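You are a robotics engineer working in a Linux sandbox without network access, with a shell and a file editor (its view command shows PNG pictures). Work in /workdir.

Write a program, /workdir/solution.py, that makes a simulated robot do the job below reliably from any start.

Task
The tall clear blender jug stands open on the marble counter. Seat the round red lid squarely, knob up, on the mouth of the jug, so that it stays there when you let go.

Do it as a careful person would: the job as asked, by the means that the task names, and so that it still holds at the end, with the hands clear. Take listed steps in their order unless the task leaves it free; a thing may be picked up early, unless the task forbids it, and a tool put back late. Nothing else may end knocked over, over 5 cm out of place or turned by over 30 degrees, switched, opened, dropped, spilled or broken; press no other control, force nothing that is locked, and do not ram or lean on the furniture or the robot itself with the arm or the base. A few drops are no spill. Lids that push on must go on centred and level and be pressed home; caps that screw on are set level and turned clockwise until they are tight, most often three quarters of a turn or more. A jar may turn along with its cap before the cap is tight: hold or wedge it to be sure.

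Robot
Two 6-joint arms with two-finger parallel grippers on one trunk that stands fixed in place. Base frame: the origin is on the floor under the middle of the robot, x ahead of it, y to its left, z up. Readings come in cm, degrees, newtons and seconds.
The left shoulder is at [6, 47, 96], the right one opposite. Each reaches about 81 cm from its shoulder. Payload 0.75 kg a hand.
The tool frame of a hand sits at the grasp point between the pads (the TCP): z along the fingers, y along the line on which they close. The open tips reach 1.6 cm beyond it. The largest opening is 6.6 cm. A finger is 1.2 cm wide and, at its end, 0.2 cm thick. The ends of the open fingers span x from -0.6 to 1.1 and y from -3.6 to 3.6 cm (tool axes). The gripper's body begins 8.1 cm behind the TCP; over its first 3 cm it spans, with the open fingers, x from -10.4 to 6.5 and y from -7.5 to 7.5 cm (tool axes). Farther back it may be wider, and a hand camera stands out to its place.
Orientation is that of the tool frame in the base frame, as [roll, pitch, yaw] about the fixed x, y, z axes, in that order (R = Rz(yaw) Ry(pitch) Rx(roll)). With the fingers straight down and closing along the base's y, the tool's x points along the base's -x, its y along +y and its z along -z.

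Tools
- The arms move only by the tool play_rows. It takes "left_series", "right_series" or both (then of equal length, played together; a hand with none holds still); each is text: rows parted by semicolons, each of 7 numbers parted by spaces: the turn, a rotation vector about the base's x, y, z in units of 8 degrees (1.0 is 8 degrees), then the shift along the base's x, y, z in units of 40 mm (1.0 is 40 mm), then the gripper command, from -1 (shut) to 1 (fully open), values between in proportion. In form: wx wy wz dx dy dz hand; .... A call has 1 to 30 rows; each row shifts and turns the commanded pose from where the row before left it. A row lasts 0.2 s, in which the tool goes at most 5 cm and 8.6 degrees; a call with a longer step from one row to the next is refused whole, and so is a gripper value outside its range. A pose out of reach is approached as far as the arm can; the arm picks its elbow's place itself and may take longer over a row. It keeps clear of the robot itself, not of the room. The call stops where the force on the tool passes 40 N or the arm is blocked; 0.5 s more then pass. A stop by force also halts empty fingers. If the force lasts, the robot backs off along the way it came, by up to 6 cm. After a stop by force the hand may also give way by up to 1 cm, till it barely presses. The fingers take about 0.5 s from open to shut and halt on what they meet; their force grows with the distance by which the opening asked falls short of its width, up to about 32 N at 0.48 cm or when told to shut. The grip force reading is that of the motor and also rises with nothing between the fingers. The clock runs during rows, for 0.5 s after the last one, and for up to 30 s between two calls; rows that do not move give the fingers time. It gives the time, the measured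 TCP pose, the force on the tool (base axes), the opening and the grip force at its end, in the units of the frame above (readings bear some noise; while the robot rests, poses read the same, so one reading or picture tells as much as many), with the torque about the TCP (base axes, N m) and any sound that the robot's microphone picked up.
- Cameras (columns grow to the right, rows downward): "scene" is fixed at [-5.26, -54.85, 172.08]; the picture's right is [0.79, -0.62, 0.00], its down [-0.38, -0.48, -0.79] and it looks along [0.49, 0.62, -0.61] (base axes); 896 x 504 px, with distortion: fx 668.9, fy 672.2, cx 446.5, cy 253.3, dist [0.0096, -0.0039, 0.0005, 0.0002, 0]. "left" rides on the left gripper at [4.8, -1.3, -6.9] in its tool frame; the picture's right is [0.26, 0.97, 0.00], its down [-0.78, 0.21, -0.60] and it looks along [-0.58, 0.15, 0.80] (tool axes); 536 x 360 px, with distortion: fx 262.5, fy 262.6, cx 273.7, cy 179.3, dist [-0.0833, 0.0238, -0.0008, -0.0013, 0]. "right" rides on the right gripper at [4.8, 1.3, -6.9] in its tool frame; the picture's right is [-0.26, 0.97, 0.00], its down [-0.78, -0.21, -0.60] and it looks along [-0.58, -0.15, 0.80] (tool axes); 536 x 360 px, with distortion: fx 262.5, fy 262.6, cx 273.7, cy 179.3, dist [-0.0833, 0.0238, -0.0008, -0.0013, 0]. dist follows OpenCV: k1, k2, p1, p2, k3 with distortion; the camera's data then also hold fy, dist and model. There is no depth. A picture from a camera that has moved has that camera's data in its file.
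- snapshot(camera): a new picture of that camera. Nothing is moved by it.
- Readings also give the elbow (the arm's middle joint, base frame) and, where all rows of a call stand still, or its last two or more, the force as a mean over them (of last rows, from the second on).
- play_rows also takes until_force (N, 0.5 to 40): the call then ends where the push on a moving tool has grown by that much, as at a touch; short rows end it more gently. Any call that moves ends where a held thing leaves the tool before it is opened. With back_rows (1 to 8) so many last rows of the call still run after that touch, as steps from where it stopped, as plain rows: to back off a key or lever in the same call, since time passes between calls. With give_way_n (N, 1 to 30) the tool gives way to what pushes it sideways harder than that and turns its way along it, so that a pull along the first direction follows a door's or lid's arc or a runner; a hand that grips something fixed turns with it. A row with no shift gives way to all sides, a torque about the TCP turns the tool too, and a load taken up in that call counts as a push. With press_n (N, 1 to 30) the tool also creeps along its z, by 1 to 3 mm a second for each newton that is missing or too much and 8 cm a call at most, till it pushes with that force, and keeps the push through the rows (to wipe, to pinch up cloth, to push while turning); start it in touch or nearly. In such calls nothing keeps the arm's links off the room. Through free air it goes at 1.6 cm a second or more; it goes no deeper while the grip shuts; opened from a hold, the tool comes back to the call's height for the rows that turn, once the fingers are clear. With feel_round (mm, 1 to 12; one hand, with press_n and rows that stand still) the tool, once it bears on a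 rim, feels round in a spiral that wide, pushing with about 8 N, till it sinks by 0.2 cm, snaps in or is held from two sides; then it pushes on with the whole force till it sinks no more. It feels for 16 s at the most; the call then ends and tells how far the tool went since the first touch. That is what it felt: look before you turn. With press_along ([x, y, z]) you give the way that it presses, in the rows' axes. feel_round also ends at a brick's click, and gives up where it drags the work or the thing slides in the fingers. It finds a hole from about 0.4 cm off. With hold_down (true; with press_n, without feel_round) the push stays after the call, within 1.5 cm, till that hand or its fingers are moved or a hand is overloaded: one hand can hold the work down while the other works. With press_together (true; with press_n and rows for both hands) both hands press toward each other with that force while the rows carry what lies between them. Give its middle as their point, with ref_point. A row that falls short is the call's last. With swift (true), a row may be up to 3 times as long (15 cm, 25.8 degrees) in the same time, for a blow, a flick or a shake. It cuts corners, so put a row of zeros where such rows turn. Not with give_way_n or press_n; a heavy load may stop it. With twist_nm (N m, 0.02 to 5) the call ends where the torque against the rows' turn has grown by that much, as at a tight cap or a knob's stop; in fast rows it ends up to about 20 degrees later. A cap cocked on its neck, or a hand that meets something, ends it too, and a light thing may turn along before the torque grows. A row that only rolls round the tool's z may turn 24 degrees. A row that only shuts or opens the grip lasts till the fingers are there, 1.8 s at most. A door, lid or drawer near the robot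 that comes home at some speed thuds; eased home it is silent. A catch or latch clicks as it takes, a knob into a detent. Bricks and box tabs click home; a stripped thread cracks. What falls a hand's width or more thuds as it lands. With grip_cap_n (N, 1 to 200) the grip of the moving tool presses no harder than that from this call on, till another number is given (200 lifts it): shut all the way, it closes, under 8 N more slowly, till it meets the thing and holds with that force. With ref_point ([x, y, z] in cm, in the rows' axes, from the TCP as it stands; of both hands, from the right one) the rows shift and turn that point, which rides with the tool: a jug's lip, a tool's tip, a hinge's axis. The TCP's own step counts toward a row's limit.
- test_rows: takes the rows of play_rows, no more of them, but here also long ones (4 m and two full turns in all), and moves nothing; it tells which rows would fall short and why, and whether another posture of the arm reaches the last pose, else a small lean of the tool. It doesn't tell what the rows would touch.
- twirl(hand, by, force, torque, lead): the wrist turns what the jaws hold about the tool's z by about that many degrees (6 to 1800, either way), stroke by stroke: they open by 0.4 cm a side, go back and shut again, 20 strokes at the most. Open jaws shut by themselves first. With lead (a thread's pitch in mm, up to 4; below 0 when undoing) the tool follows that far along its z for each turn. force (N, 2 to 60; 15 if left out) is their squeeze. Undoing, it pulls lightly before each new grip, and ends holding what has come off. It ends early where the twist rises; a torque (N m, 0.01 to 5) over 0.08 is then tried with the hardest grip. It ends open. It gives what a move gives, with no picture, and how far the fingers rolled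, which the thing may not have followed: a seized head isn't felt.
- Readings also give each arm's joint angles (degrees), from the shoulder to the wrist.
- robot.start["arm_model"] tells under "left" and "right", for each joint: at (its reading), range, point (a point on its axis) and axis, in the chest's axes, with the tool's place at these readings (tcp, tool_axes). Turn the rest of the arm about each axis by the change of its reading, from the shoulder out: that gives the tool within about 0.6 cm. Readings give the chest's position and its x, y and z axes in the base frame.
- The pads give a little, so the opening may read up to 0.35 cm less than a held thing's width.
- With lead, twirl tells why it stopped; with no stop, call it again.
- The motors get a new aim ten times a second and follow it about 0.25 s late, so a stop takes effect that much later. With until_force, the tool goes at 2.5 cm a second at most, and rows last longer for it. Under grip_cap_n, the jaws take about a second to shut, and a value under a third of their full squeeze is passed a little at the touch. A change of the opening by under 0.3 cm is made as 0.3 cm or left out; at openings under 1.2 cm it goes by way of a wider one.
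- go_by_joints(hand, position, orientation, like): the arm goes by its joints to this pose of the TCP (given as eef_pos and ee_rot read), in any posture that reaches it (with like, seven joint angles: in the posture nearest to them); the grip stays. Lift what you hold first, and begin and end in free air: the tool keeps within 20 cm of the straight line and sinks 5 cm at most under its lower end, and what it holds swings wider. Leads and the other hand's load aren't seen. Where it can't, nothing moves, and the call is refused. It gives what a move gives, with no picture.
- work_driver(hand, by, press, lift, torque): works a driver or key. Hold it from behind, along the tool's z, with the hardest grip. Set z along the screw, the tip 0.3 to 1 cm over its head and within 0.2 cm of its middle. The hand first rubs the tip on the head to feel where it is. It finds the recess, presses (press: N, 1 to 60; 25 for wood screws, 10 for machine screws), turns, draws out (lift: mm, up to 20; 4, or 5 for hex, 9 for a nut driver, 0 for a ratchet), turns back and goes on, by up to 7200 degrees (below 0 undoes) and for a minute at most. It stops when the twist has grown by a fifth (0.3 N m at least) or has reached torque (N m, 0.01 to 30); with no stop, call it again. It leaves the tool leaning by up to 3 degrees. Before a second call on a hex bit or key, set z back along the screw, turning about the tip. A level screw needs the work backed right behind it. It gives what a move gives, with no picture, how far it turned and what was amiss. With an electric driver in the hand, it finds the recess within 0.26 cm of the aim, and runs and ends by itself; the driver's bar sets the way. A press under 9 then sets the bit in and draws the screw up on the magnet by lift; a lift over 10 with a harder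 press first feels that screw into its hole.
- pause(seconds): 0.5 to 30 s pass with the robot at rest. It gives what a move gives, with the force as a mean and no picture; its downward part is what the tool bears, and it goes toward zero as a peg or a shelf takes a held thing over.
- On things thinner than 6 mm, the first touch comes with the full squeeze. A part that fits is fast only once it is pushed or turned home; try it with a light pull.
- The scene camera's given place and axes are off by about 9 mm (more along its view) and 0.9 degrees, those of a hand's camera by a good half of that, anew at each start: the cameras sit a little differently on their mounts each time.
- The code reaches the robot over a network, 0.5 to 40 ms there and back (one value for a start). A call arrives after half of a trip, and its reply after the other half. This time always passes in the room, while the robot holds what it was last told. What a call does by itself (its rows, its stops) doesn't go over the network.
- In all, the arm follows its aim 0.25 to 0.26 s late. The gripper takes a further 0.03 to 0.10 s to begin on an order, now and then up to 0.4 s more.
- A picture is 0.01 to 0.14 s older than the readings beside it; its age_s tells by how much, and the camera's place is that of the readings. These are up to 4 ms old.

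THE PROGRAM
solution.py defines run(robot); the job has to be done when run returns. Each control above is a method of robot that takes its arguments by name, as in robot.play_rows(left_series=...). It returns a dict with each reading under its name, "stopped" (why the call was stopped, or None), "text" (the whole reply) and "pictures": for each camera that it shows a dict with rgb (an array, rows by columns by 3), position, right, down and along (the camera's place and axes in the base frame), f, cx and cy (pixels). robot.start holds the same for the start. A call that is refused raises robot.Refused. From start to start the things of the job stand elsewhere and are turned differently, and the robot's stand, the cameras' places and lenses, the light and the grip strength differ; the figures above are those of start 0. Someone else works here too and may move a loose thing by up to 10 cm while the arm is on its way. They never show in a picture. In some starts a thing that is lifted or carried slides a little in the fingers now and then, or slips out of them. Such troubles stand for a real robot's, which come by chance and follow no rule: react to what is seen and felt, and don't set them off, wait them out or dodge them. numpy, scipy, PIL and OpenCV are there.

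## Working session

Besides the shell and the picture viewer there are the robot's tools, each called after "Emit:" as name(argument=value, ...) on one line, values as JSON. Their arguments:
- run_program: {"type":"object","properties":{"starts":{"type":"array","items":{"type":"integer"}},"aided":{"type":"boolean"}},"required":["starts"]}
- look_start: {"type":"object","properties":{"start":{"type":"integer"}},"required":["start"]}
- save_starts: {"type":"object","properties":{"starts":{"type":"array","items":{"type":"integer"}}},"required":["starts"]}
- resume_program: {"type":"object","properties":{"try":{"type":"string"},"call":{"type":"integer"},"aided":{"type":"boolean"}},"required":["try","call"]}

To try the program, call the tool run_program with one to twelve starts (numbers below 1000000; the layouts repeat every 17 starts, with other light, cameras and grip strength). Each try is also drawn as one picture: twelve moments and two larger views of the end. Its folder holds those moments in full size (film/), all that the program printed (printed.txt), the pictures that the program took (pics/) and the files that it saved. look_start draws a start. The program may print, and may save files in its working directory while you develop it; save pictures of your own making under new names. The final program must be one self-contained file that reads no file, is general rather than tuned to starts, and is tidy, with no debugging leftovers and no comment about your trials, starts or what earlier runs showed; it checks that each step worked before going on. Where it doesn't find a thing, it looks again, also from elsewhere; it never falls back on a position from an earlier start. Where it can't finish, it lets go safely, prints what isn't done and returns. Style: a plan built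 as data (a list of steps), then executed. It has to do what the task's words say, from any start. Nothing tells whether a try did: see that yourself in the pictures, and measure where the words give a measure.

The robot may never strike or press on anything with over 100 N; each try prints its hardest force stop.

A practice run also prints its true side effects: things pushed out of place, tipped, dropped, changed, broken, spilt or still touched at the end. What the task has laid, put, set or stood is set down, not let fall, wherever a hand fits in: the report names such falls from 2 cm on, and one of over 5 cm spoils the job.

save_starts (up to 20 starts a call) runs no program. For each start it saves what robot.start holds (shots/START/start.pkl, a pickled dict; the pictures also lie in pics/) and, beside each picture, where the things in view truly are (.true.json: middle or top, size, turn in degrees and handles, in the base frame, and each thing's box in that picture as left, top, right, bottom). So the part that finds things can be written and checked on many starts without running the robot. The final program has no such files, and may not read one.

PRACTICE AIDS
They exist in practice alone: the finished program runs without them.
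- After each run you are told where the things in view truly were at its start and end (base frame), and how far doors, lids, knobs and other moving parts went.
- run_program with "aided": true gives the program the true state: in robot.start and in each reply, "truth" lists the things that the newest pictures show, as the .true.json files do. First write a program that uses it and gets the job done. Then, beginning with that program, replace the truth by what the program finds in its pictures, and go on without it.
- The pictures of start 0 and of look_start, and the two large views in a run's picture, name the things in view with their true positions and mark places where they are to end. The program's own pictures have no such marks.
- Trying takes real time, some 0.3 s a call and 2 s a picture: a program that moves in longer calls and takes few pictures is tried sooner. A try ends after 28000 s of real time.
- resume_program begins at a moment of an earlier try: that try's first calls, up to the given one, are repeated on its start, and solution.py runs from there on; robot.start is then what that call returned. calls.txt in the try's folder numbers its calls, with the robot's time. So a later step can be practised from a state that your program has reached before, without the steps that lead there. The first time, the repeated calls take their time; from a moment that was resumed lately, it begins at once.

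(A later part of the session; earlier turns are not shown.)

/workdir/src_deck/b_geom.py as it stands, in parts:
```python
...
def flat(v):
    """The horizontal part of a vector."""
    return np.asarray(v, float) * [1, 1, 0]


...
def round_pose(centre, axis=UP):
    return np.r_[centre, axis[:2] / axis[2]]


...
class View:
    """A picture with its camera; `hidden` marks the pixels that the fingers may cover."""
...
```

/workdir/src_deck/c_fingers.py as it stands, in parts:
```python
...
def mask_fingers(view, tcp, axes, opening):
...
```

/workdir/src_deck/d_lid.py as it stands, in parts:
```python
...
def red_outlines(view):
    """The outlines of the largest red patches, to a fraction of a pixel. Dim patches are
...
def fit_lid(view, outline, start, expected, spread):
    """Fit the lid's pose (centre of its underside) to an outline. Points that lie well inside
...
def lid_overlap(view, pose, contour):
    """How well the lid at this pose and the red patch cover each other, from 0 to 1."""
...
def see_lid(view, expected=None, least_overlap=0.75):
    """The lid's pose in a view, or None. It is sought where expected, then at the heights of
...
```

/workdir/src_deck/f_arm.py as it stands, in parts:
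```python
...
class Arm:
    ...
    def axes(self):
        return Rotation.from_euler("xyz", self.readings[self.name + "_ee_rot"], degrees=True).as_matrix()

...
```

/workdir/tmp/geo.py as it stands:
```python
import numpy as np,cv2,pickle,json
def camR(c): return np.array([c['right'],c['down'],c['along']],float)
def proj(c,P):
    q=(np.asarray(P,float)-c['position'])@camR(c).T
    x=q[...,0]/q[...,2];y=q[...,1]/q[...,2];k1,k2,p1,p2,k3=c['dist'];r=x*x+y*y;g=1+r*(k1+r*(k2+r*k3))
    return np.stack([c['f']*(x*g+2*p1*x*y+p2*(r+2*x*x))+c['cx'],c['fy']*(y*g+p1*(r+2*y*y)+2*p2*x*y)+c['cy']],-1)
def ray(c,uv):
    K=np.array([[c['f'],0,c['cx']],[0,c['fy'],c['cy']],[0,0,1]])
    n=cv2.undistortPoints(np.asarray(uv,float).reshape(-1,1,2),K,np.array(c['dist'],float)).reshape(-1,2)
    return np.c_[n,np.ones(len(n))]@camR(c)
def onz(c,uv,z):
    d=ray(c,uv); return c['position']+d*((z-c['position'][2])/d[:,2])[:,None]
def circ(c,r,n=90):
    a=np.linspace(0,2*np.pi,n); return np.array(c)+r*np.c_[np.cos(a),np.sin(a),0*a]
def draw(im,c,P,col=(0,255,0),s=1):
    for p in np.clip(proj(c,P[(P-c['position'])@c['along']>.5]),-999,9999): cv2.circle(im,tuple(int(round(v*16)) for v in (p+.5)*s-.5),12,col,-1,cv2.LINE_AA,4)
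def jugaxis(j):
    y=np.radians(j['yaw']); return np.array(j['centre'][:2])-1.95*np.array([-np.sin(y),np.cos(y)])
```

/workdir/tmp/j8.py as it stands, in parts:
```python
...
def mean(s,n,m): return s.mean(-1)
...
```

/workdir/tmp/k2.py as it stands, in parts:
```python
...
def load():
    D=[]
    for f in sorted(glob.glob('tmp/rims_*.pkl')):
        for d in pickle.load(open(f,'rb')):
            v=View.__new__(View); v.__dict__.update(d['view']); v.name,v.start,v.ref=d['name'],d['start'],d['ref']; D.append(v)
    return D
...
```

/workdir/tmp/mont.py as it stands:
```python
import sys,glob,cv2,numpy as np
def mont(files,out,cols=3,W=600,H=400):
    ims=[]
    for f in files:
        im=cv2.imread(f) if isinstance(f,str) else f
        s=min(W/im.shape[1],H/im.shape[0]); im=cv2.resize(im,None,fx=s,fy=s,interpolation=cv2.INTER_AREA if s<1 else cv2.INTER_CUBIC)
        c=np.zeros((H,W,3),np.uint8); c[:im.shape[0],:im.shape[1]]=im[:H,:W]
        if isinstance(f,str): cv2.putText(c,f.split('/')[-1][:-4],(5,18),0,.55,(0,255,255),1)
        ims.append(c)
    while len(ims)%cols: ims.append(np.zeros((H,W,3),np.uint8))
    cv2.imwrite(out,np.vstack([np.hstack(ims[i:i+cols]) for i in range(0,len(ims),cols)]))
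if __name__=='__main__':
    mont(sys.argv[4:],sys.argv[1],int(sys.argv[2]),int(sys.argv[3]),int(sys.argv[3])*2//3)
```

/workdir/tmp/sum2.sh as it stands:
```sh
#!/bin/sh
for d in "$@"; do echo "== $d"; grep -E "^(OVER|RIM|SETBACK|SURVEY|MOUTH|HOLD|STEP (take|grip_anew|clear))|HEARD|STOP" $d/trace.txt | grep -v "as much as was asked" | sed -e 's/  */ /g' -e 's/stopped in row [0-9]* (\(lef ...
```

Emit:
run_program(starts=[4,11,3,15], aided=true)

```text
start 4: the program ran to its end; ended at 143 s after 134 calls; force stops 0; side effects: blender lid is still touched; picture: runs/022_start4/film.png
truly, at the start (base frame, cm): blender lid middle [44.3, -14.0, 92.0], turned -11.0 degrees; blender jug middle [44.9, 2.9, 100.3], turned 89.0 degrees; wine bottle middle [45.5, -44.5, 106.3], turned -90.0 degrees; wine cooler middle [45.5, -44.5, 99.5], turned -90.0 degrees; kitchen roll middle [45.0, -32.0, 102.7], turned -90.0 degrees; kitchen roll stand middle [45.0, -32.0, 106.7], turned -90.0 degrees; pale green towel middle [45.3, 46.5, 90.7], its own corners [[36.8, 68.2, 90.7], [36.8, 24.8, 90.7], [53.8, 24.9, 90.7], [53.7, 68.1, 90.7]], 100% lying open; white tray middle [45.3, 47.5, 91.3], turned -90.0 degrees; air fryer timer middle [59.7, -44.5, 114.0], turned to 0.0 degrees (shut 0.0, open 240.0); mini oven door middle [58.3, 46.2, 106.1], turned to 0.0 degrees (shut 0.0, open 80.0); air fryer heat dial middle [59.7, -34.5, 114.0], turned to 0.0 degrees (shut 0.0, open 270.0); sandwich press switch middle [61.0, 35.0, 119.1], turned to -0.0 degrees (shut 0.0, open 20.0); mini oven heat dial middle [57.2, 25.7, 111.0], turned to 0.0 degrees (shut 0.0, open 250.0); mini oven mode dial middle [57.2, 25.7, 104.0], turned to 0.0 degrees (shut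 0.0, open 120.0); mini oven timer middle [57.2, 25.7, 97.0], turned to 0.0 degrees (shut 0.0, open 240.0); microwave start key middle [57.6, -19.8, 106.5], slid to -0.0 (shut 0.0, open 0.3)
truly, at the end (base frame, cm): blender lid middle [8.6, -1.0, 132.7], turned 52.0 degrees; blender jug middle [44.9, 2.9, 100.3], turned 89.0 degrees
truly, parts that move: air fryer timer turns from 0 (shut) to 240 (open) degrees: 0 at the start, 0 to 0 on the way, 0 at the end; mini oven door turns from 0 (shut) to 80 (open) degrees: 0 at the start, 0 to 0 on the way, 0 at the end; air fryer heat dial turns from 0 (shut) to 270 (open) degrees: 0 at the start, 0 to 0 on the way, 0 at the end; sandwich press switch turns from 0 (shut) to 20 (open) degrees: -0 at the start, -0 to -0 on the way, -0 at the end; mini oven heat dial turns from 0 (shut) to 250 (open) degrees: 0 at the start, 0 to 0 on the way, 0 at the end; mini oven mode dial turns from 0 (shut) to 120 (open) degrees: 0 at the start, 0 to 0 on the way, 0 at the end; mini oven timer turns from 0 (shut) to 240 (open) degrees: 0 at the start, 0 to 0 on the way, 0 at the end; microwave start key slides from 0 (shut) to 3 (open) mm: -0 at the start, -0 to -0 on the way, -0 at the end
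Could not raise the lid above the jug's height: the right arm stopped in row 6 (right hand): the held thing left the tool; the commanded pose is now the measured one.
Could not take the lid: the lid has moved.
Could not raise the lid above the jug's height: the lid is not in the fingers.
Could not clear the hands: the lid is not in the fingers.
Could not clear the hands: the lid is not in the fingers.
Could not clear the hands: the lid is not in the fingers.
Could not clear the hands: the lid is not in the fingers.
Not done: the lid is not seated on the jug.

start 11: the program ran to its end; ended at 353 s after 375 calls; force stops 3, the hardest at 40 N; side effects: none; picture: runs/022_start11/film.png
truly, at the start (base frame, cm): blender lid middle [48.9, -16.4, 92.0], turned -93.0 degrees; blender jug middle [43.1, 6.4, 100.3], turned 97.0 degrees; wine bottle cap middle [45.5, -44.5, 121.1], turned -90.0 degrees; wine bottle middle [45.5, -44.5, 106.3], turned -90.0 degrees; wine cooler middle [45.5, -44.5, 99.5], turned -90.0 degrees; kitchen roll middle [45.0, -32.0, 102.7], turned -90.0 degrees; kitchen roll stand middle [45.0, -32.0, 106.7], turned -90.0 degrees; pale green towel middle [45.3, 46.5, 90.7], its own corners [[36.8, 68.2, 90.7], [36.8, 24.8, 90.7], [53.8, 24.9, 90.7], [53.7, 68.1, 90.7]], 100% lying open; white tray middle [45.3, 47.5, 91.3], turned -90.0 degrees; air fryer timer middle [59.7, -44.5, 114.0], turned to 0.0 degrees (shut 0.0, open 240.0); mini oven door middle [58.3, 46.2, 106.1], turned to 0.0 degrees (shut 0.0, open 80.0); air fryer heat dial middle [59.7, -34.5, 114.0], turned to 0.0 degrees (shut 0.0, open 270.0); sandwich press switch middle [61.0, 35.0, 119.1], turned to -0.0 degrees (shut 0.0, open 20.0);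 mini oven heat dial middle [57.2, 25.7, 111.0], turned to 0.0 degrees (shut 0.0, open 250.0); mini oven mode dial middle [57.2, 25.7, 104.0], turned to 0.0 degrees (shut 0.0, open 120.0); mini oven timer middle [57.2, 25.7, 97.0], turned to 0.0 degrees (shut 0.0, open 240.0)
truly, at the end (base frame, cm): blender lid middle [44.9, 6.6, 112.5], turned -19.0 degrees; blender jug middle [43.0, 6.4, 100.3], turned 96.0 degrees; kitchen roll middle [45.0, -32.0, 102.7], turned -90.0 degrees; kitchen roll stand middle [45.0, -32.0, 106.7], turned -90.0 degrees; wine bottle cap middle [45.5, -44.5, 121.1], turned -90.0 degrees; wine bottle middle [45.5, -44.5, 106.3], turned -90.0 degrees; wine cooler middle [45.5, -44.5, 99.5], turned -90.0 degrees
truly, parts that move: air fryer timer turns from 0 (shut) to 240 (open) degrees: 0 at the start, 0 to 0 on the way, 0 at the end; mini oven door turns from 0 (shut) to 80 (open) degrees: 0 at the start, 0 to 0 on the way, 0 at the end; air fryer heat dial turns from 0 (shut) to 270 (open) degrees: 0 at the start, 0 to 0 on the way, 0 at the end; sandwich press switch turns from 0 (shut) to 20 (open) degrees: -0 at the start, -0 to -0 on the way, -0 at the end; mini oven heat dial turns from 0 (shut) to 250 (open) degrees: 0 at the start, 0 to 0 on the way, 0 at the end; mini oven mode dial turns from 0 (shut) to 120 (open) degrees: 0 at the start, 0 to 0 on the way, 0 at the end; mini oven timer turns from 0 (shut) to 240 (open) degrees: 0 at the start, 0 to 0 on the way, 0 at the end; sandwich press lid turns from 0 (shut) to 48 (open) degrees: -0 at the start, -0 to -0 on the way, -0 at the end
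Could not seat the lid and press it home: the lid does not show over the jug.
Could not clear the hands: the lid is not in the fingers.
The lid is pressed home on the jug.

start 3: the program ran to its end; ended at 257 s after 233 calls; force stops 0; side effects: none; picture: runs/022_start3/film.png
truly, at the start (base frame, cm): blender lid middle [49.5, -14.4, 92.0], turned -151.0 degrees; blender jug middle [52.9, 3.0, 100.3], turned -90.0 degrees; wine bottle middle [50.5, -49.5, 106.3], turned -90.0 degrees; kitchen roll middle [50.0, -37.0, 102.7], turned -90.0 degrees; wine cooler middle [50.5, -49.5, 99.5], turned -90.0 degrees; kitchen roll stand middle [50.0, -37.0, 106.7], turned -90.0 degrees; pale green towel middle [50.3, 41.5, 90.7], its own corners [[41.8, 63.2, 90.7], [41.8, 19.8, 90.7], [58.8, 19.9, 90.7], [58.7, 63.1, 90.7]], 100% lying open; white tray middle [50.3, 42.5, 91.3], turned -90.0 degrees; mini oven door middle [63.3, 41.2, 106.1], turned to 0.0 degrees (shut 0.0, open 80.0); air fryer heat dial middle [64.7, -39.5, 114.0], turned to 0.0 degrees (shut 0.0, open 270.0); sandwich press switch middle [66.0, 30.0, 119.1], turned to -0.0 degrees (shut 0.0, open 20.0); water box tap button middle [40.4, 80.5, 95.7], slid to -0.0 (shut 0.0, open 0.4); microwave start key middle [62.6, -24.8, 106.5], slid to -0.0 (shut 0.0, open 0.3); water box middle [50.0, 80.5, 104.5], turned -90.0 degrees; microwave stop key middle [62.6, -24.8, 102.5], slid to -0.0 (shut 0.0, open 0.3); mini oven heat dial middle [62.2, 20.7, 111.0], turned to 0.0 degrees (shut 0.0, open 250.0)
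truly, at the end (base frame, cm): blender lid middle [51.0, 3.1, 112.5], turned -57.0 degrees; blender jug middle [52.9, 3.1, 100.3], turned -89.0 degrees; kitchen roll middle [50.0, -37.0, 102.7], turned -90.0 degrees; kitchen roll stand middle [50.0, -37.0, 106.7], turned -90.0 degrees
truly, parts that move: mini oven door turns from 0 (shut) to 80 (open) degrees: 0 at the start, 0 to 0 on the way, 0 at the end; air fryer heat dial turns from 0 (shut) to 270 (open) degrees: 0 at the start, 0 to 0 on the way, 0 at the end; sandwich press switch turns from 0 (shut) to 20 (open) degrees: -0 at the start, -0 to -0 on the way, -0 at the end; water box tap button slides from 0 (shut) to 4 (open) mm: -0 at the start, -0 to -0 on the way, -0 at the end; microwave start key slides from 0 (shut) to 3 (open) mm: -0 at the start, -0 to -0 on the way, -0 at the end; microwave stop key slides from 0 (shut) to 3 (open) mm: -0 at the start, -0 to -0 on the way, -0 at the end; mini oven heat dial turns from 0 (shut) to 250 (open) degrees: 0 at the start, 0 to 0 on the way, 0 at the end; mini oven mode dial turns from 0 (shut) to 120 (open) degrees: 0 at the start, 0 to 0 on the way, 0 at the end
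Could not set the lid on the deck: the right arm stopped in row 1 (right hand): the held thing left the tool; the commanded pose is now the measured one.
Could not seat the lid and press it home: the lid does not show over the jug.
Could not clear the hands: the left arm stopped in row 17 (left hand): the held thing left the tool; the commanded pose is now the measured one.
The lid is pressed home on the jug.

start 15: the program ran to its end; ended at 157 s after 163 calls; force stops 0; side effects: none; picture: runs/022_start15/film.png
truly, at the start (base frame, cm): blender lid middle [47.7, -9.7, 92.0], turned 80.0 degrees; blender jug middle [45.6, 7.1, 100.3], turned 96.0 degrees; wine bottle middle [45.5, -44.5, 106.3], turned -90.0 degrees; wine cooler middle [45.5, -44.5, 99.5], turned -90.0 degrees; kitchen roll middle [45.0, -32.0, 102.7], turned -90.0 degrees; kitchen roll stand middle [45.0, -32.0, 106.7], turned -90.0 degrees; pale green towel middle [45.3, 46.5, 90.7], its own corners [[36.8, 68.2, 90.7], [36.8, 24.8, 90.7], [53.8, 24.9, 90.7], [53.7, 68.1, 90.7]], 100% lying open; white tray middle [45.3, 47.5, 91.3], turned -90.0 degrees; mini oven door middle [58.3, 46.2, 106.1], turned to 0.0 degrees (shut 0.0, open 80.0); air fryer heat dial middle [59.7, -34.5, 114.0], turned to 0.0 degrees (shut 0.0, open 270.0); sandwich press switch middle [61.0, 35.0, 119.1], turned to -0.0 degrees (shut 0.0, open 20.0); mini oven heat dial middle [57.2, 25.7, 111.0], turned to 0.0 degrees (shut 0.0, open 250.0); mini oven mode dial middle [57.2, 25.7, 104.0], turned to 0.0 degrees (shut 0.0, open 120.0); mini oven timer middle [57.2, 25.7, 97.0], turned to 0.0 degrees (shut 0.0, open 240.0); microwave start key middle [57.6, -19.8, 106.5], slid to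 -0.0 (shut 0.0, open 0.3); sandwich press lid middle [70.0, 42.5, 124.1], turned to -0.0 degrees (shut 0.0, open 48.0)
truly, at the end (base frame, cm): blender lid middle [47.4, 7.4, 112.5], turned 124.0 degrees; blender jug middle [45.5, 7.1, 100.3], turned 97.0 degrees; kitchen roll middle [45.0, -32.0, 102.7], turned -90.0 degrees; wine bottle cap middle [45.5, -44.5, 121.1], turned -90.0 degrees; kitchen roll stand middle [45.0, -32.0, 106.7], turned -90.0 degrees; wine bottle middle [45.5, -44.5, 106.3], turned -90.0 degrees; wine cooler middle [45.5, -44.5, 99.5], turned -90.0 degrees
truly, parts that move: mini oven door turns from 0 (shut) to 80 (open) degrees: 0 at the start, 0 to 0 on the way, 0 at the end; air fryer heat dial turns from 0 (shut) to 270 (open) degrees: 0 at the start, 0 to 0 on the way, 0 at the end; sandwich press switch turns from 0 (shut) to 20 (open) degrees: -0 at the start, -0 to -0 on the way, -0 at the end; mini oven heat dial turns from 0 (shut) to 250 (open) degrees: 0 at the start, 0 to 0 on the way, 0 at the end; mini oven mode dial turns from 0 (shut) to 120 (open) degrees: 0 at the start, 0 to 0 on the way, 0 at the end; mini oven timer turns from 0 (shut) to 240 (open) degrees: 0 at the start, 0 to 0 on the way, 0 at the end; microwave start key slides from 0 (shut) to 3 (open) mm: -0 at the start, -0 to -0 on the way, -0 at the end; sandwich press lid turns from 0 (shut) to 48 (open) degrees: -0 at the start, -0 to -0 on the way, -0 at the end
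The lid is pressed home on the jug.
```

```bash
cd /workdir && tmp/sum2.sh runs/022_start4 runs/022_start15 runs/022_start3
```

```text
== runs/022_start4
SURVEY [ 43.6 -12.6 90. ] [ 46.4 4.4 110.5]
RIM [ 47.54 3.78 108.95] [ 1.5 -2. ]
STEP take right 0 60
HOLD op 4.6 miss [ 0.45 -0.03 -0.17] axis [-60.4 2.4]
HOLD op 4.51 miss [ 0.29 -0.07 -1.54] axis [-58.2 -1.5]
HOLD op 4.51 miss [ 0.27 -0.07 -1.53] axis [-58.2 -1.6]
 #46 46.2 r by [-0.45 -0.48 20.92] at [42.41, -14.71, 109.21] p59.0 F [0.7, -0.6, -1.3] J [97, -60, 57] op 0.0 STOP stopped in row 6 (right hand): the
SETBACK in raise_lid the right arm stopped in row 6 (right hand): the held thing left the tool
STEP clear_hands
SURVEY [ 42.4 -12.7 90. ] [ 46.4 4.4 110.5]
RIM [ 47.76 3.67 109.02] [ 1.6 -1.8]
STEP take right 0 60
SETBACK in take the lid has moved
STEP clear_hands
SURVEY [ 48.8 -15.5 90. ] [ 46.4 4.4 110.5]
RIM [ 47.53 3.73 109.09] [ 1.6 -1.6]
STEP take right 0 60
HOLD op 4.62 miss [ 0.47 -0.02 -0.14] axis [-59.8 1.8]
HOLD op 4.62 miss [ 0.5 -0.02 -0.12] axis [-59.3 1.4]
HOLD op 4.62 miss [ 0.44 -0.01 -0.12] axis [-59.8 1.5]
SETBACK in check_hold the lid is not in the fingers
SETBACK in raise_lid the lid is not in the fingers
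STEP clear_hands
HOLD op 4.62 miss [-0.37 -0.67 -0.13] axis [-59.6 -1.6]
SETBACK in check_hold the lid is not in the fingers
SETBACK in set_on_deck the lid is not in the fingers
SETBACK in clear_hands the lid is not in the fingers
STEP clear_hands
SETBACK in check_hold the lid is not in the fingers
SETBACK in set_on_deck the lid is not in the fingers
SETBACK in clear_hands the lid is not in the fingers
STEP clear_hands
SETBACK in check_hold the lid is not in the fingers
SETBACK in set_on_deck the lid is not in the fingers
SETBACK in clear_hands the lid is not in the fingers
STEP clear_hands
SETBACK in check_hold the lid is not in the fingers
SETBACK in set_on_deck the lid is not in the fingers
SETBACK in clear_hands the lid is not in the fingers
== runs/022_start15
SURVEY [ 48.1 -11.9 90. ] [ 47.9 4.9 110.5]
RIM [ 48.1 7.57 109.64] [1. 0.3]
RIM [ 48.28 7.46 109.58] [0.8 0.6]
STEP take right 4 62
HOLD op 4.64 miss [ 0.41 -0.02 -0.24] axis [-65.9 2.1]
HOLD op 4.64 miss [ 0.25 -0.01 -0.3 ] axis [-65.5 1.4]
HOLD op 4.64 miss [ 0.09 0.17 -0.36] axis [-65.7 2.8]
HOLD op 4.64 miss [-0.75 -0.02 -0.45] axis [-63.4 2.5]
HOLD op 4.64 miss [-0.56 0.05 -0.42] axis [-64.2 2.7]
RIM [ 48.33 7.42 109.52] [0.9 0.8]
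HOLD op 4.64 miss [-0.45 0.08 -0.56] axis [-67.1 1.6]
OVER [-1.38 -1.69 6.16] true [-1.24 -1.7 5.9 ] turn [ 3.4 -1.8 -0. ]
OVER [-0.56 0.43 3.43] true [-0.14 0.1 3.2 ] turn [-0. -0.3 0. ]
OVER [-0.1 0.08 3.37] true [ 0.36 -0.2 3.1 ] turn [ 0. -0.3 0. ]
OVER [ 0.13 -0.21 2.02] true [ 0.56 -0.5 1.8 ] turn [ 1.4 -0.8 -0. ]
OVER [-0.2 0.09 2.1 ] true [ 0.26 -0.2 1.9 ] turn [ 0.3 -0.6 0. ]
MOUTH [ 0.07 -0.12 0.26 0.01 -0.02]
HOLD op 4.64 miss [-0.42 0.27 -0.33] axis [-64.6 2.9]
HOLD op 4.64 miss [-0.31 0.15 -0.33] axis [-65. 2.8]
RIM [ 48.24 7.45 109.55] [0.9 0.7]
HOLD op 4.64 miss [-0.86 0.29 -0.39] axis [-63.2 1.9]
OVER [-1.65 -2.71 7.46] true [-1.94 -2.64 7.4 ] turn [-0.2 0.9 0. ]
OVER [-0.14 -0.19 3.48] true [-0.34 -0.14 3.5 ] turn [-0.2 -0.1 0. ]
OVER [-0.21 -0.02 2.12] true [-0.34 -0.04 2.2 ] turn [ 0.5 -0.8 -0. ]
 #156 145.9 r by [-0.06 -0.08 -0.35] at [47.39, 5.7, 115.0] p63.9 F [9.1, 13.3, 27.0] J [54, 1, 33] op 4.64 HEARD snap
== runs/022_start3
SURVEY [ 51.9 -14.4 90. ] [ 53.7 3.4 110.5]
STEP take right 0 40
HOLD op 4.58 miss [-0.08 -0.05 -0.18] axis [-41.3 1. ]
HOLD op 4.72 miss [ 0.13 -0.34 -1.88] axis [-42.4 -4.1]
 #28 29.8 r by [-12.99 -0.44 0. ] at [49.26, -15.08, 97.09] p38.8 F [-0.6, -0.9, 0.0] J [89, -36, 46] op 0.0 STOP stopped in row 1 (right hand): the h
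SETBACK in set_on_deck the right arm stopped in row 1 (right hand): the held thing left the tool
STEP clear_hands
SURVEY [ 51.9 -14.6 90. ] [ 53.7 3.4 110.5]
STEP take right 0 40
HOLD op 4.6 miss [ 0.04 -0.09 -0.05] axis [-41.2 0.3]
HOLD op 4.6 miss [ 0.03 -0.06 -0.05] axis [-40.6 0.2]
HOLD op 4.6 miss [ 0.04 -0.08 -0.02] axis [-40.7 0.4]
HOLD op 4.56 miss [ 0.12 -0.15 -0.65] axis [-40.6 0.6]
HOLD op 4.56 miss [ 0.19 -0.2 -0.68] axis [-40.8 0.3]
RIM [ 51.59 2.58 109.88] [ 3.8 -2.1]
STEP take left -62 56
HOLD op 4.62 miss [-0.01 -0.03 -0.18] axis [-60.1 -1.6]
HOLD op 4.56 miss [ 0.16 -0.02 -0.71] axis [-59.9 -0.4]
HOLD op 4.56 miss [ 0.05 0.04 -0.71] axis [-59.7 -0.4]
HOLD op 4.54 miss [ 0.17 0.02 -1.19] axis [-59.6 -0.5]
STEP grip_anew left
HOLD op 4.6 miss [-0.08 -0.01 0.01] axis [-58.8 -0.4]
HOLD op 4.6 miss [ 0.01 -0.06 0.01] axis [-58.5 -0.5]
HOLD op 4.6 miss [-0.11 -0.02 -0. ] axis [-58.4 -0.5]
HOLD op 4.58 miss [-0.05 0.11 -0.55] axis [-58.6 -0.2]
RIM [ 51.33 2.52 109.93] [ 3.7 -2. ]
HOLD op 4.58 miss [-0.01 0.08 -0.53] axis [-58.8 -0.2]
SETBACK in seat the lid does not show over the jug
STEP clear_hands
HOLD op 4.54 miss [-0.1 -0. -1.19] axis [-57.7 -0.6]
HOLD op 4.52 miss [ 0. 0.05 -1.2 ] axis [-57.8 -0.2]
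 #146 163.3 l by [ 0.49 -0.49 -33.7 ] at [8.98, 2.8, 95.26] p55.6 F [0.5, 2.0, -2.5] J [127, -87, 32] op 0.0 STOP stopped in row 17 (left hand): the h
SETBACK in set_on_deck the left arm stopped in row 17 (left hand): the held thing left the tool
SETBACK in clear_hands the left arm stopped in row 17 (left hand): the held thing left the tool
STEP clear_hands
SURVEY [ 9.2 -0.2 83.3] [ 53.7 3.4 110.5]
RIM [ 51.64 2.5 109.86] [ 3.7 -2.2]
STEP take left -62 56
HOLD op 4.62 miss [ 0.02 -0.02 -0.13] axis [-59.9 -1.5]
HOLD op 4.62 miss [ 0.01 -0.02 -0.12] axis [-59.5 -1.6]
HOLD op 4.62 miss [-0.05 -0.02 -0.12] axis [-59.3 -1.6]
HOLD op 4.6 miss [-0.17 0.06 -0.25] axis [-58.8 1. ]
RIM [ 51.48 2.44 109.89] [ 3.7 -2.1]
HOLD op 4.6 miss [-0.17 0.04 -0.25] axis [-58.6 0.4]
OVER [-2.22 2.17 4.4 ] true [-1.35 2.5 5.4 ] turn [ 6.5 -12.5 -0.9]
OVER [0.46 0.28 4.82] true [0.35 0. 4.8 ] turn [-9.4 7.6 0.9]
OVER [0.07 0.06 3.46] true [0.15 0. 3.5 ] turn [-2.6 -0.7 0.1]
OVER [-0.09 -0.05 3.76] true [-0.05 0. 3.7 ] turn [ 0.1 -0.2 -0. ]
OVER [-0.11 0. 2. ] true [-0.05 0. 2. ] turn [ 0. -0.1 -0. ]
 #226 244.9 l by [ 0.02 -0.06 -0.35] at [50.19, 3.87, 115.64] p60.8 F [-1.7, 3.7, 14.7] J [69, 0, 32] op 4.6 HEARD snap
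```

```bash
cd /workdir && tmp/sum2.sh runs/022_start11
```

```text
== runs/022_start11
SURVEY [ 50.5 -18.8 90. ] [ 45.2 5.8 110.5]
RIM [ 46. 6.25 110.11] [-0.2 2. ]
STEP take right 0 62
HOLD op 4.65 miss [ 0.23 0.02 -0.14] axis [-60. -0.4]
HOLD op 4.65 miss [ 0.28 0. -0.11] axis [-60.5 -0.5]
HOLD op 4.65 miss [ 0.5 0.1 -0.11] axis [-63.4 -0.6]
HOLD op 4.65 miss [-0.61 0.37 -0.17] axis [-62.5 2. ]
HOLD op 4.65 miss [-5.06 -0.77 -0.37] axis [-59.5 -8.1]
RIM [ 46.23 6.12 109.98] [-0.5 2.3]
HOLD op 4.65 miss [-4.6 -0.34 -1.88] axis [-72.9 -26.5]
OVER [0.63 1.24 8.25] true [1.46 0.76 7.7 ] turn [-1.6 -1.7 0.1]
OVER [-0.19 0.06 4.27] true [ 0.56 -0.54 3.9 ] turn [-2. 0.5 -0. ]
OVER [0.07 0.18 3.35] true [ 0.76 -0.44 2.9 ] turn [-1.6 1.1 -0.1]
OVER [-0.13 -0.03 3.32] true [ 0.66 -0.64 2.8 ] turn [-0.1 0. -0. ]
OVER [-0.03 -0.17 2.35] true [ 0.76 -0.74 1.9 ] turn [ 0.9 -0.2 0. ]
 #155 131.8 r by [-0.04 -0.01 -0.35] at [45.51, 5.38, 113.88] p57.7 F [0.0, -0.9, -1.1] J [53, 0, 41] op 4.65 STOP  passed its limit at 40 N 
MOUTH None
HOLD op 4.65 miss [ 0.4 -0.12 0. ] axis [-59.9 -3.2]
HOLD op 4.62 miss [ 0.11 -0.26 -0.01] axis [-58.7 -2.6]
RIM [ 46.22 6.08 109.94] [-0.5 2.3]
HOLD op 4.62 miss [ 0.19 -0.23 -0.06] axis [-58.6 -1.3]
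OVER [-2.41 -3.48 8.19] true [-1.84 -3.8 7.8 ] turn [-1.7 0.1 -0. ]
OVER [-0.18 0.18 3.57] true [ 0.66 -0.2 3.1 ] turn [ 0.3 -0.2 0. ]
OVER [-0.09 0.04 2.01] true [ 0.76 -0.6 1.5 ] turn [ 0. -0.1 0. ]
 #199 171.7 r by [-0.02 0.06 -0.35] at [45.39, 4.99, 113.96] p56.5 F [-5.8, -7.3, -7.2] J [53, 0, 42] op 4.62 STOP  passed its limit at 40 N 
MOUTH None
HOLD op 4.62 miss [ 0.23 0.03 -0.07] axis [-58.3 -2. ]
HOLD op 4.62 miss [ 0.32 -0.09 -0.04] axis [-57.1 -0.9]
RIM [ 46.25 6.01 109.92] [-0.7 2.1]
HOLD op 4.62 miss [-4.36 1.55 -0.66] axis [-61.3 0.5]
OVER [-2.51 -3.88 8.47] true [-2.04 -4.17 8. ] turn [-1.4 -0.2 -0. ]
OVER [-0.41 0.38 3.33] true [ 0.46 -0.17 2.8 ] turn [ 0.3 -0.5 0. ]
OVER [0.15 0.4 3.56] true [ 0.96 -0.17 3.1 ] turn [-0.1 0. -0. ]
OVER [0.2 0.14 2.26] true [ 1.06 -0.37 1.8 ] turn [ 0.5 -0.3 0. ]
 #252 218.7 r by [ 0.05 -0.02 -0.35] at [45.6, 5.49, 113.97] p56.2 F [-2.7, -3.6, -4.4] J [50, 0, 44] op 4.62 STOP  passed its limit at 40 N 
MOUTH None
HOLD op 4.62 miss [ 0.24 0.03 -0.06] axis [-58.1 -2.7]
HOLD op 4.62 miss [-3.32 -0.71 -0.19] axis [-58.8 -7.7]
RIM [ 46.2 6.04 109.89] [-0.8 2.2]
HOLD op 4.62 miss [-2.02 0.55 -0.69] axis [-66.1 -1.4]
SETBACK in seat the lid does not show over the jug
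STEP clear_hands
SETBACK in check_hold the lid is not in the fingers
SETBACK in set_on_deck the lid is not in the fingers
SETBACK in clear_hands the lid is not in the fingers
STEP clear_hands
HOLD op 4.62 miss [ 0.02 -0.31 0.03] axis [-54.6 -3.3]
HOLD op 4.62 miss [ 0.46 -0.24 -0.03] axis [-57.6 -3.5]
HOLD op 4.62 miss [ 0.19 0.11 -0.08] axis [-58.3 -2.1]
SURVEY [ 8.5 -1.8 83.3] [ 45.2 5.8 110.5]
RIM [ 45.88 5.93 109.28] [0.4 1.7]
STEP take left -62 44
HOLD op 4.59 miss [ 0.02 0.02 -0.1 ] axis [-41.9 0.5]
HOLD op 4.59 miss [ 0.03 0.01 -0.11] axis [-40.8 0.6]
HOLD op 4.59 miss [ 0.11 0.03 -0.1 ] axis [-41.4 0.2]
HOLD op 4.59 miss [ 0.02 0.06 -0.11] axis [-40.9 0.4]
RIM [ 45.84 5.89 109.26] [0.3 1.9]
HOLD op 4.59 miss [ 0.05 0.05 -0.12] axis [-40.6 0.2]
OVER [-1.75 2.54 6.75] true [-1.64 2.53 6.7 ] turn [ 1.5 -1.5 0. ]
OVER [-0.15 -0.32 3.51] true [ 0.06 -0.17 3.4 ] turn [-0.3 -0.6 0. ]
OVER [-0. 0.32 2.11] true [0.16 0.33 2.1 ] turn [-1.1 -0.7 0. ]
OVER [-0.06 0.05 2.02] true [0.06 0.13 2. ] turn [-0.1 -0.2 0. ]
 #368 342.1 l by [-0.07 -0.01 -0.35] at [44.27, 6.88, 114.58] p43.7 F [0.8, 0.2, 15.2] J [68, -1, 55] op 4.59 HEARD snap
```

```bash
cd /workdir && cat tmp/show.py; for s in 4 11 3; do echo $s; grep -B1 -E "SETBACK in (check_hold|seat)" runs/022_start$s/trace.txt | grep snap | cut -c1-100; done; grep -B1 -E "^OVER.*6.5 -12|^OVER \[0.63|miss \[-5.06" runs/022_start3/trace.txt runs/022_start11/trace.txt | cut -c1-140;  grep -B1 -E "^RIM" runs/022_start11/trace.txt | head -3; grep "snap.*find_rim" runs/022_start11/trace.txt runs/022_start15/trace.txt| cut -c1-100
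```

```text
import sys,pickle,cv2,numpy as np
sys.path.insert(0,'tmp')
from mont import mont
from geo import *
def load(run): return pickle.load(open(f'runs/{run}/log.pkl','rb'))
def im(e,over=True):
    c=e['pic']; i=c['rgb'][:,:,::-1].copy()
    if over:
        t=e['truth']
        if 'blender lid' in t:
            l=np.array(t['blender lid']['centre']); draw(i,c,circ(l+[0,0,.2],6.9)); draw(i,c,circ(l+[0,0,2],2.3,40))
        if 'blender jug' in t: draw(i,c,circ([*jugaxis(t['blender jug']),110.5],6.6,50),(255,255,0))
    cv2.putText(i,e['tag'],(5,15),0,.5,(0,255,255),1)
    return i
if __name__=='__main__':
    ims=[]
    for a in sys.argv[3:]:
        run,idx=a.split(':'); L=load(run)
        ims+=[im(L[int(k)]) for k in idx.split(',')]
    mont(ims,'tmp/m.png',int(sys.argv[1]),int(sys.argv[2]),int(sys.argv[2])*360//536)
4
  snap 29 #112 check_hold right lid [ 43.5 -15.1 117.4] 2 jug [46.85  2.87] 0
  snap 31 #122 check_hold right lid [  8.6  -2.3 122.1] 1 jug [46.85  2.87] 0
  snap 32 #126 check_hold right lid [  8.7  -1.3 125.5] 1 jug [46.85  2.87] 0
  snap 33 #130 check_hold right lid [  8.8  -1.  129. ] 1 jug [46.85  2.87] 0
  snap 34 #134 check_hold right lid [  8.6  -1.  132.7] 1 jug [46.85  2.87] 0
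11
  snap 55 #261 seat left lid [ 44.8   5.5 121.5] 3 jug [44.84  6.57] 0
  snap 56 #274 check_hold right lid [ 37.   -4.5 120.5] 1 jug [44.84  6.57] 0
3
  snap 41 #135 seat right lid [ 49.4   5.6 117.9] 6 jug [50.95  3.  ] 0
runs/022_start3/trace.txt-  snap 57 #185 seat right lid [ 49.6   5.5 117.9] 6 jug [50.95  3.  ] 0
runs/022_start3/trace.txt:OVER [-2.22  2.17  4.4 ] true [-1.35  2.5   5.4 ] turn [  6.5 -12.5  -0.9]
--
runs/022_start11/trace.txt-  snap 25 #96 check_hold right lid [ 42.2  -8.5 121.3] 1 jug [45.04  6.64] 0
runs/022_start11/trace.txt:HOLD op 4.65 miss [-5.06 -0.77 -0.37] axis [-59.5  -8.1]
--
runs/022_start11/trace.txt-  snap 28 #100 seat left lid [ 46.5   7.4 120.2] 1 jug [45.04  6.64] 0
runs/022_start11/trace.txt:OVER [0.63 1.24 8.25] true [1.46 0.76 7.7 ] turn [-1.6 -1.7  0.1]
JUGSCORE 0.65 [ 4.6200e+01  6.2600e+00  1.1012e+02 -1.0000e-02  3.0000e-02]
RIM [ 46.     6.25 110.11] [-0.2  2. ]
--
runs/022_start11/trace.txt:  snap 3 #13 find_rim left lid [ 48.9 -16.4  92. ] 0 jug [45.04  6.64] 0
runs/022_start11/trace.txt:  snap 26 #97 find_rim left lid [ 42.2  -8.4 121.3] 1 jug [45.04  6.64] 0
runs/022_start11/trace.txt:  snap 36 #161 find_rim left lid [ 42.1  -8.2 120. ] 0 jug [44.94  6.5 ] 
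runs/022_start11/trace.txt:  snap 44 #205 find_rim left lid [ 42.5  -8.3 119.5] 1 jug [44.94  6.47] 
runs/022_start11/trace.txt:  snap 53 #258 find_rim left lid [ 42.4  -8.1 119.7] 1 jug [44.84  6.57] 
runs/022_start11/trace.txt:  snap 62 #298 find_rim right lid [ 8.  -2.1 85.3] 0 jug [44.84  6.57] 0
runs/022_start11/trace.txt:  snap 73 #328 find_rim right lid [ 42.4  21.9 120.6] 2 jug [44.84  6.57]
runs/022_start15/trace.txt:  snap 2 #10 find_rim left lid [47.7 -9.7 92. ] 0 jug [47.54  7.3 ] 0
runs/022_start15/trace.txt:  snap 3 #12 find_rim left lid [47.7 -9.7 92. ] 0 jug [47.54  7.3 ] 0
runs/022_start15/trace.txt:  snap 15 #47 find_rim left lid [ 44.2  -6.5 120.9] 5 jug [47.54  7.3 ] 0
runs/022_start15/trace.txt:  snap 25 #115 find_rim left lid [ 44.9  -5.7 117.8] 2 jug [47.44  7.34] 
```

```bash
cd /workdir && python3 tmp/show.py 3 536 022_start4:29,31 022_start11:25,26,28,55 022_start3:41,57 022_start15:15
```

```text
(no output)
```

View /workdir/tmp/m.png

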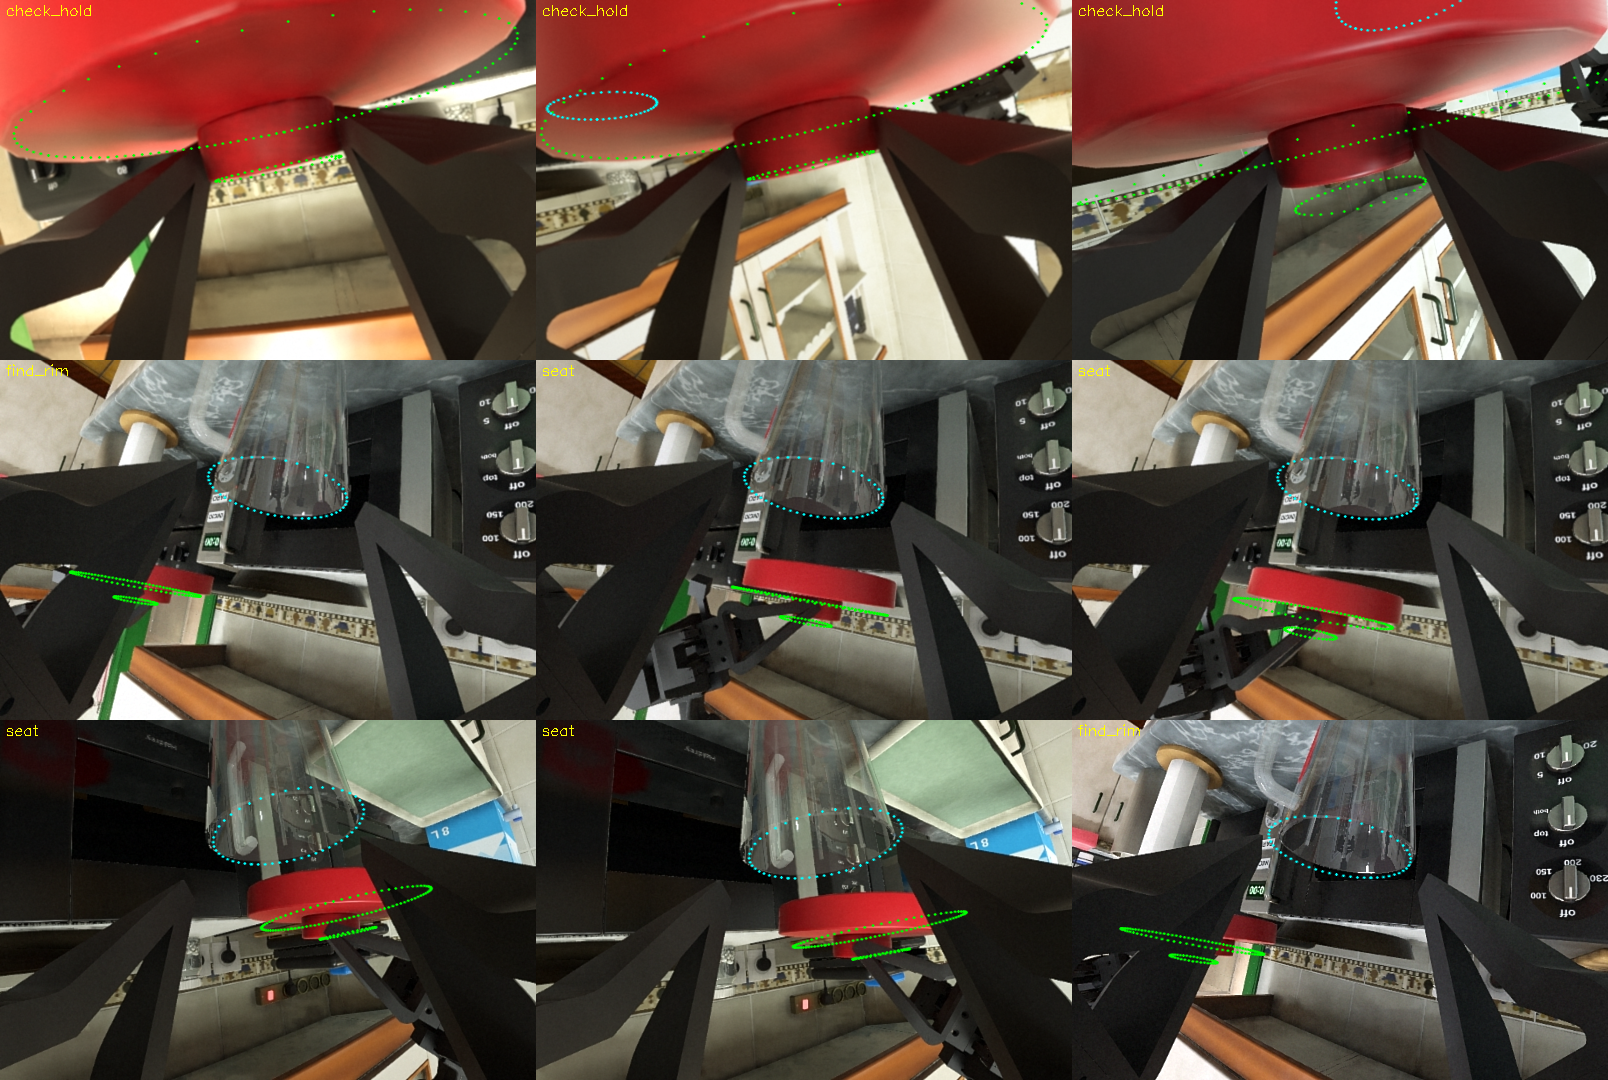

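```bash
cd /workdir && cat > tmp/replay.py <<'E'
import sys,pickle,re,glob,os,numpy as np,importlib.util,types
def load_mod():
    m=types.ModuleType('m'); exec(''.join(open(f).read() for f in sorted(glob.glob('src/*.py'))),m.__dict__); return m
M=load_mod()
from scipy.spatial.transform import Rotation
class FA(M.Arm):
    def __init__(s,name,read): s.name=name; s.readings=read; s.side=1 if name=='left' else -1; s.grip=-1
def run_log(d):
    L=pickle.load(open(d+'/log.pkl','rb')); off={}
    for l in open(d+'/trace.txt'):
        m=re.match(r'(\w+) offset \[(.*)\]',l)
        if m: off[m.group(1)]=np.array(m.group(2).split(),float)
    return L,off
def look(e,off):
    a=FA(e['cam'],e['read']); v=M.View(e['pic']); v.origin=v.origin+a.axes@off[a.name]; M.mask_fingers(v,a.tcp,a.axes,a.opening); return v,a
def tjug(t):
    j=t['blender jug']; y=np.radians(j['yaw']); return np.array([*(np.array(j['centre'][:2])-1.95*np.array([-np.sin(y),np.cos(y)])),110.5])
E
cat > tmp/t_first.py <<'E'
import sys; sys.path.insert(0,'tmp')
from replay import *
np.set_printoptions(precision=2,suppress=True)
for d,idx in (('runs/022_start3',41),('runs/022_start3',57),('runs/022_start11',55)):
    L,off=run_log(d); e=L[idx]; v,w=look(e,off)
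    # placer's in-hand pose from the preceding picture
    p=L[idx-1]; pv,pa=look(p,off)
    tilt=np.degrees(np.arccos(-pa.axes[2,2]))
    exp=M.round_pose(pa.tcp+M.flat(pa.axes@M.PAD)-4.1*M.UP)
    held=M.see_lid(pv,exp); print(d,idx,'held',held,'true',e['truth']['blender lid']['centre'],e['truth']['blender lid'].get('tilt'),'cam',v.origin)
    held=exp if held is None else held
    for outline,contour in M.red_outlines(v):
        for start in (held,np.r_[held[:3],0,0]):
            pose,on=M.fit_lid(v,outline,start,start,np.array([30,30,3,.1,.1]))
            print('   ',len(outline),pose,on.mean().round(2),M.lid_overlap(v,pose,contour).round(2))
E
python3 tmp/t_first.py; grep -A1 -E "snap (12|13) " runs/022_start4/trace.txt | cut -c1-120;  grep -A1 -E "snap [89] " runs/022_start3/trace.txt | cut -c1-120
```

```text
runs/022_start3 41 held [ 48.64   5.39 116.82   0.11   0.02] true [49.4, 5.6, 117.9] 6 cam [ 35.51 -12.15 120.12]
    303 [ 44.97   1.87 117.03   0.2   -0.08] 0.5 0.68
    303 [ 45.52   2.25 116.75   0.21  -0.07] 0.65 0.72
runs/022_start3 57 held [ 48.89   5.34 116.78   0.1    0.02] true [49.6, 5.5, 117.9] 6 cam [ 35.23 -11.74 119.01]
    333 [ 49.54   4.45 114.5    0.29   0.08] 0.66 0.88
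    333 [ 46.66   2.79 116.43   0.17  -0.11] 0.51 0.7
runs/022_start11 55 held [ 42.55   3.09 117.49   0.01   0.12] true [44.8, 5.5, 121.5] 3 cam [ 26.21  21.57 120.55]
    388 [ 45.34   5.8  119.55  -0.03   0.  ] 0.9 0.9
    388 [ 45.33   5.8  119.54  -0.03   0.  ] 0.9 0.9
  snap 12 #45 check_hold right lid [ 43.6 -14.7  96.6] 1 jug [46.85  2.87] 0
HOLD op 4.51 miss [ 0.27 -0.07 -1.53] axis [-58.2  -1.6]
--
  snap 13 #58 survey scene lid [ 43.2 -14.1  92. ] 0 jug [46.85  2.87] 0
JUGSCORE 0.62 [ 46.     3.97 110.95   0.     0.  ]
  snap 8 #27 check_hold right lid [ 49.5 -14.6  92.2] 1 jug [50.95  3.  ] 0
HOLD op 4.72 miss [ 0.13 -0.34 -1.88] axis [-42.4  -4.1]
--
  snap 9 #36 survey scene lid [ 49.5 -14.6  92. ] 0 jug [50.95  3.  ] 0
JUGSCORE 0.57 [ 51.87   2.07 112.     0.     0.  ]
```

```bash
cd /workdir && cat > tmp/t_view.py <<'E'
import sys; sys.path.insert(0,'tmp')
from replay import *
import cv2
ims=[]
for d,idx in (('runs/022_start3',41),('runs/022_start3',57)):
    L,off=run_log(d); e=L[idx]; v,w=look(e,off)
    i=v.rgb[:,:,::-1].astype(np.uint8).copy(); i[v.hidden>0]=i[v.hidden>0]//2+np.uint8([60,0,0])
    K=3; i=cv2.resize(i,None,fx=K,fy=K,interpolation=cv2.INTER_CUBIC)
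    for o,c in M.red_outlines(v):
        for p in o: cv2.circle(i,tuple(int(x*K+1) for x in p),1,(0,255,0),-1)
    ims.append(i[350:800,600:1400])
cv2.imwrite('tmp/m.png',np.hstack(ims))
E
python3 tmp/t_view.py
```

```text
(no output)
```

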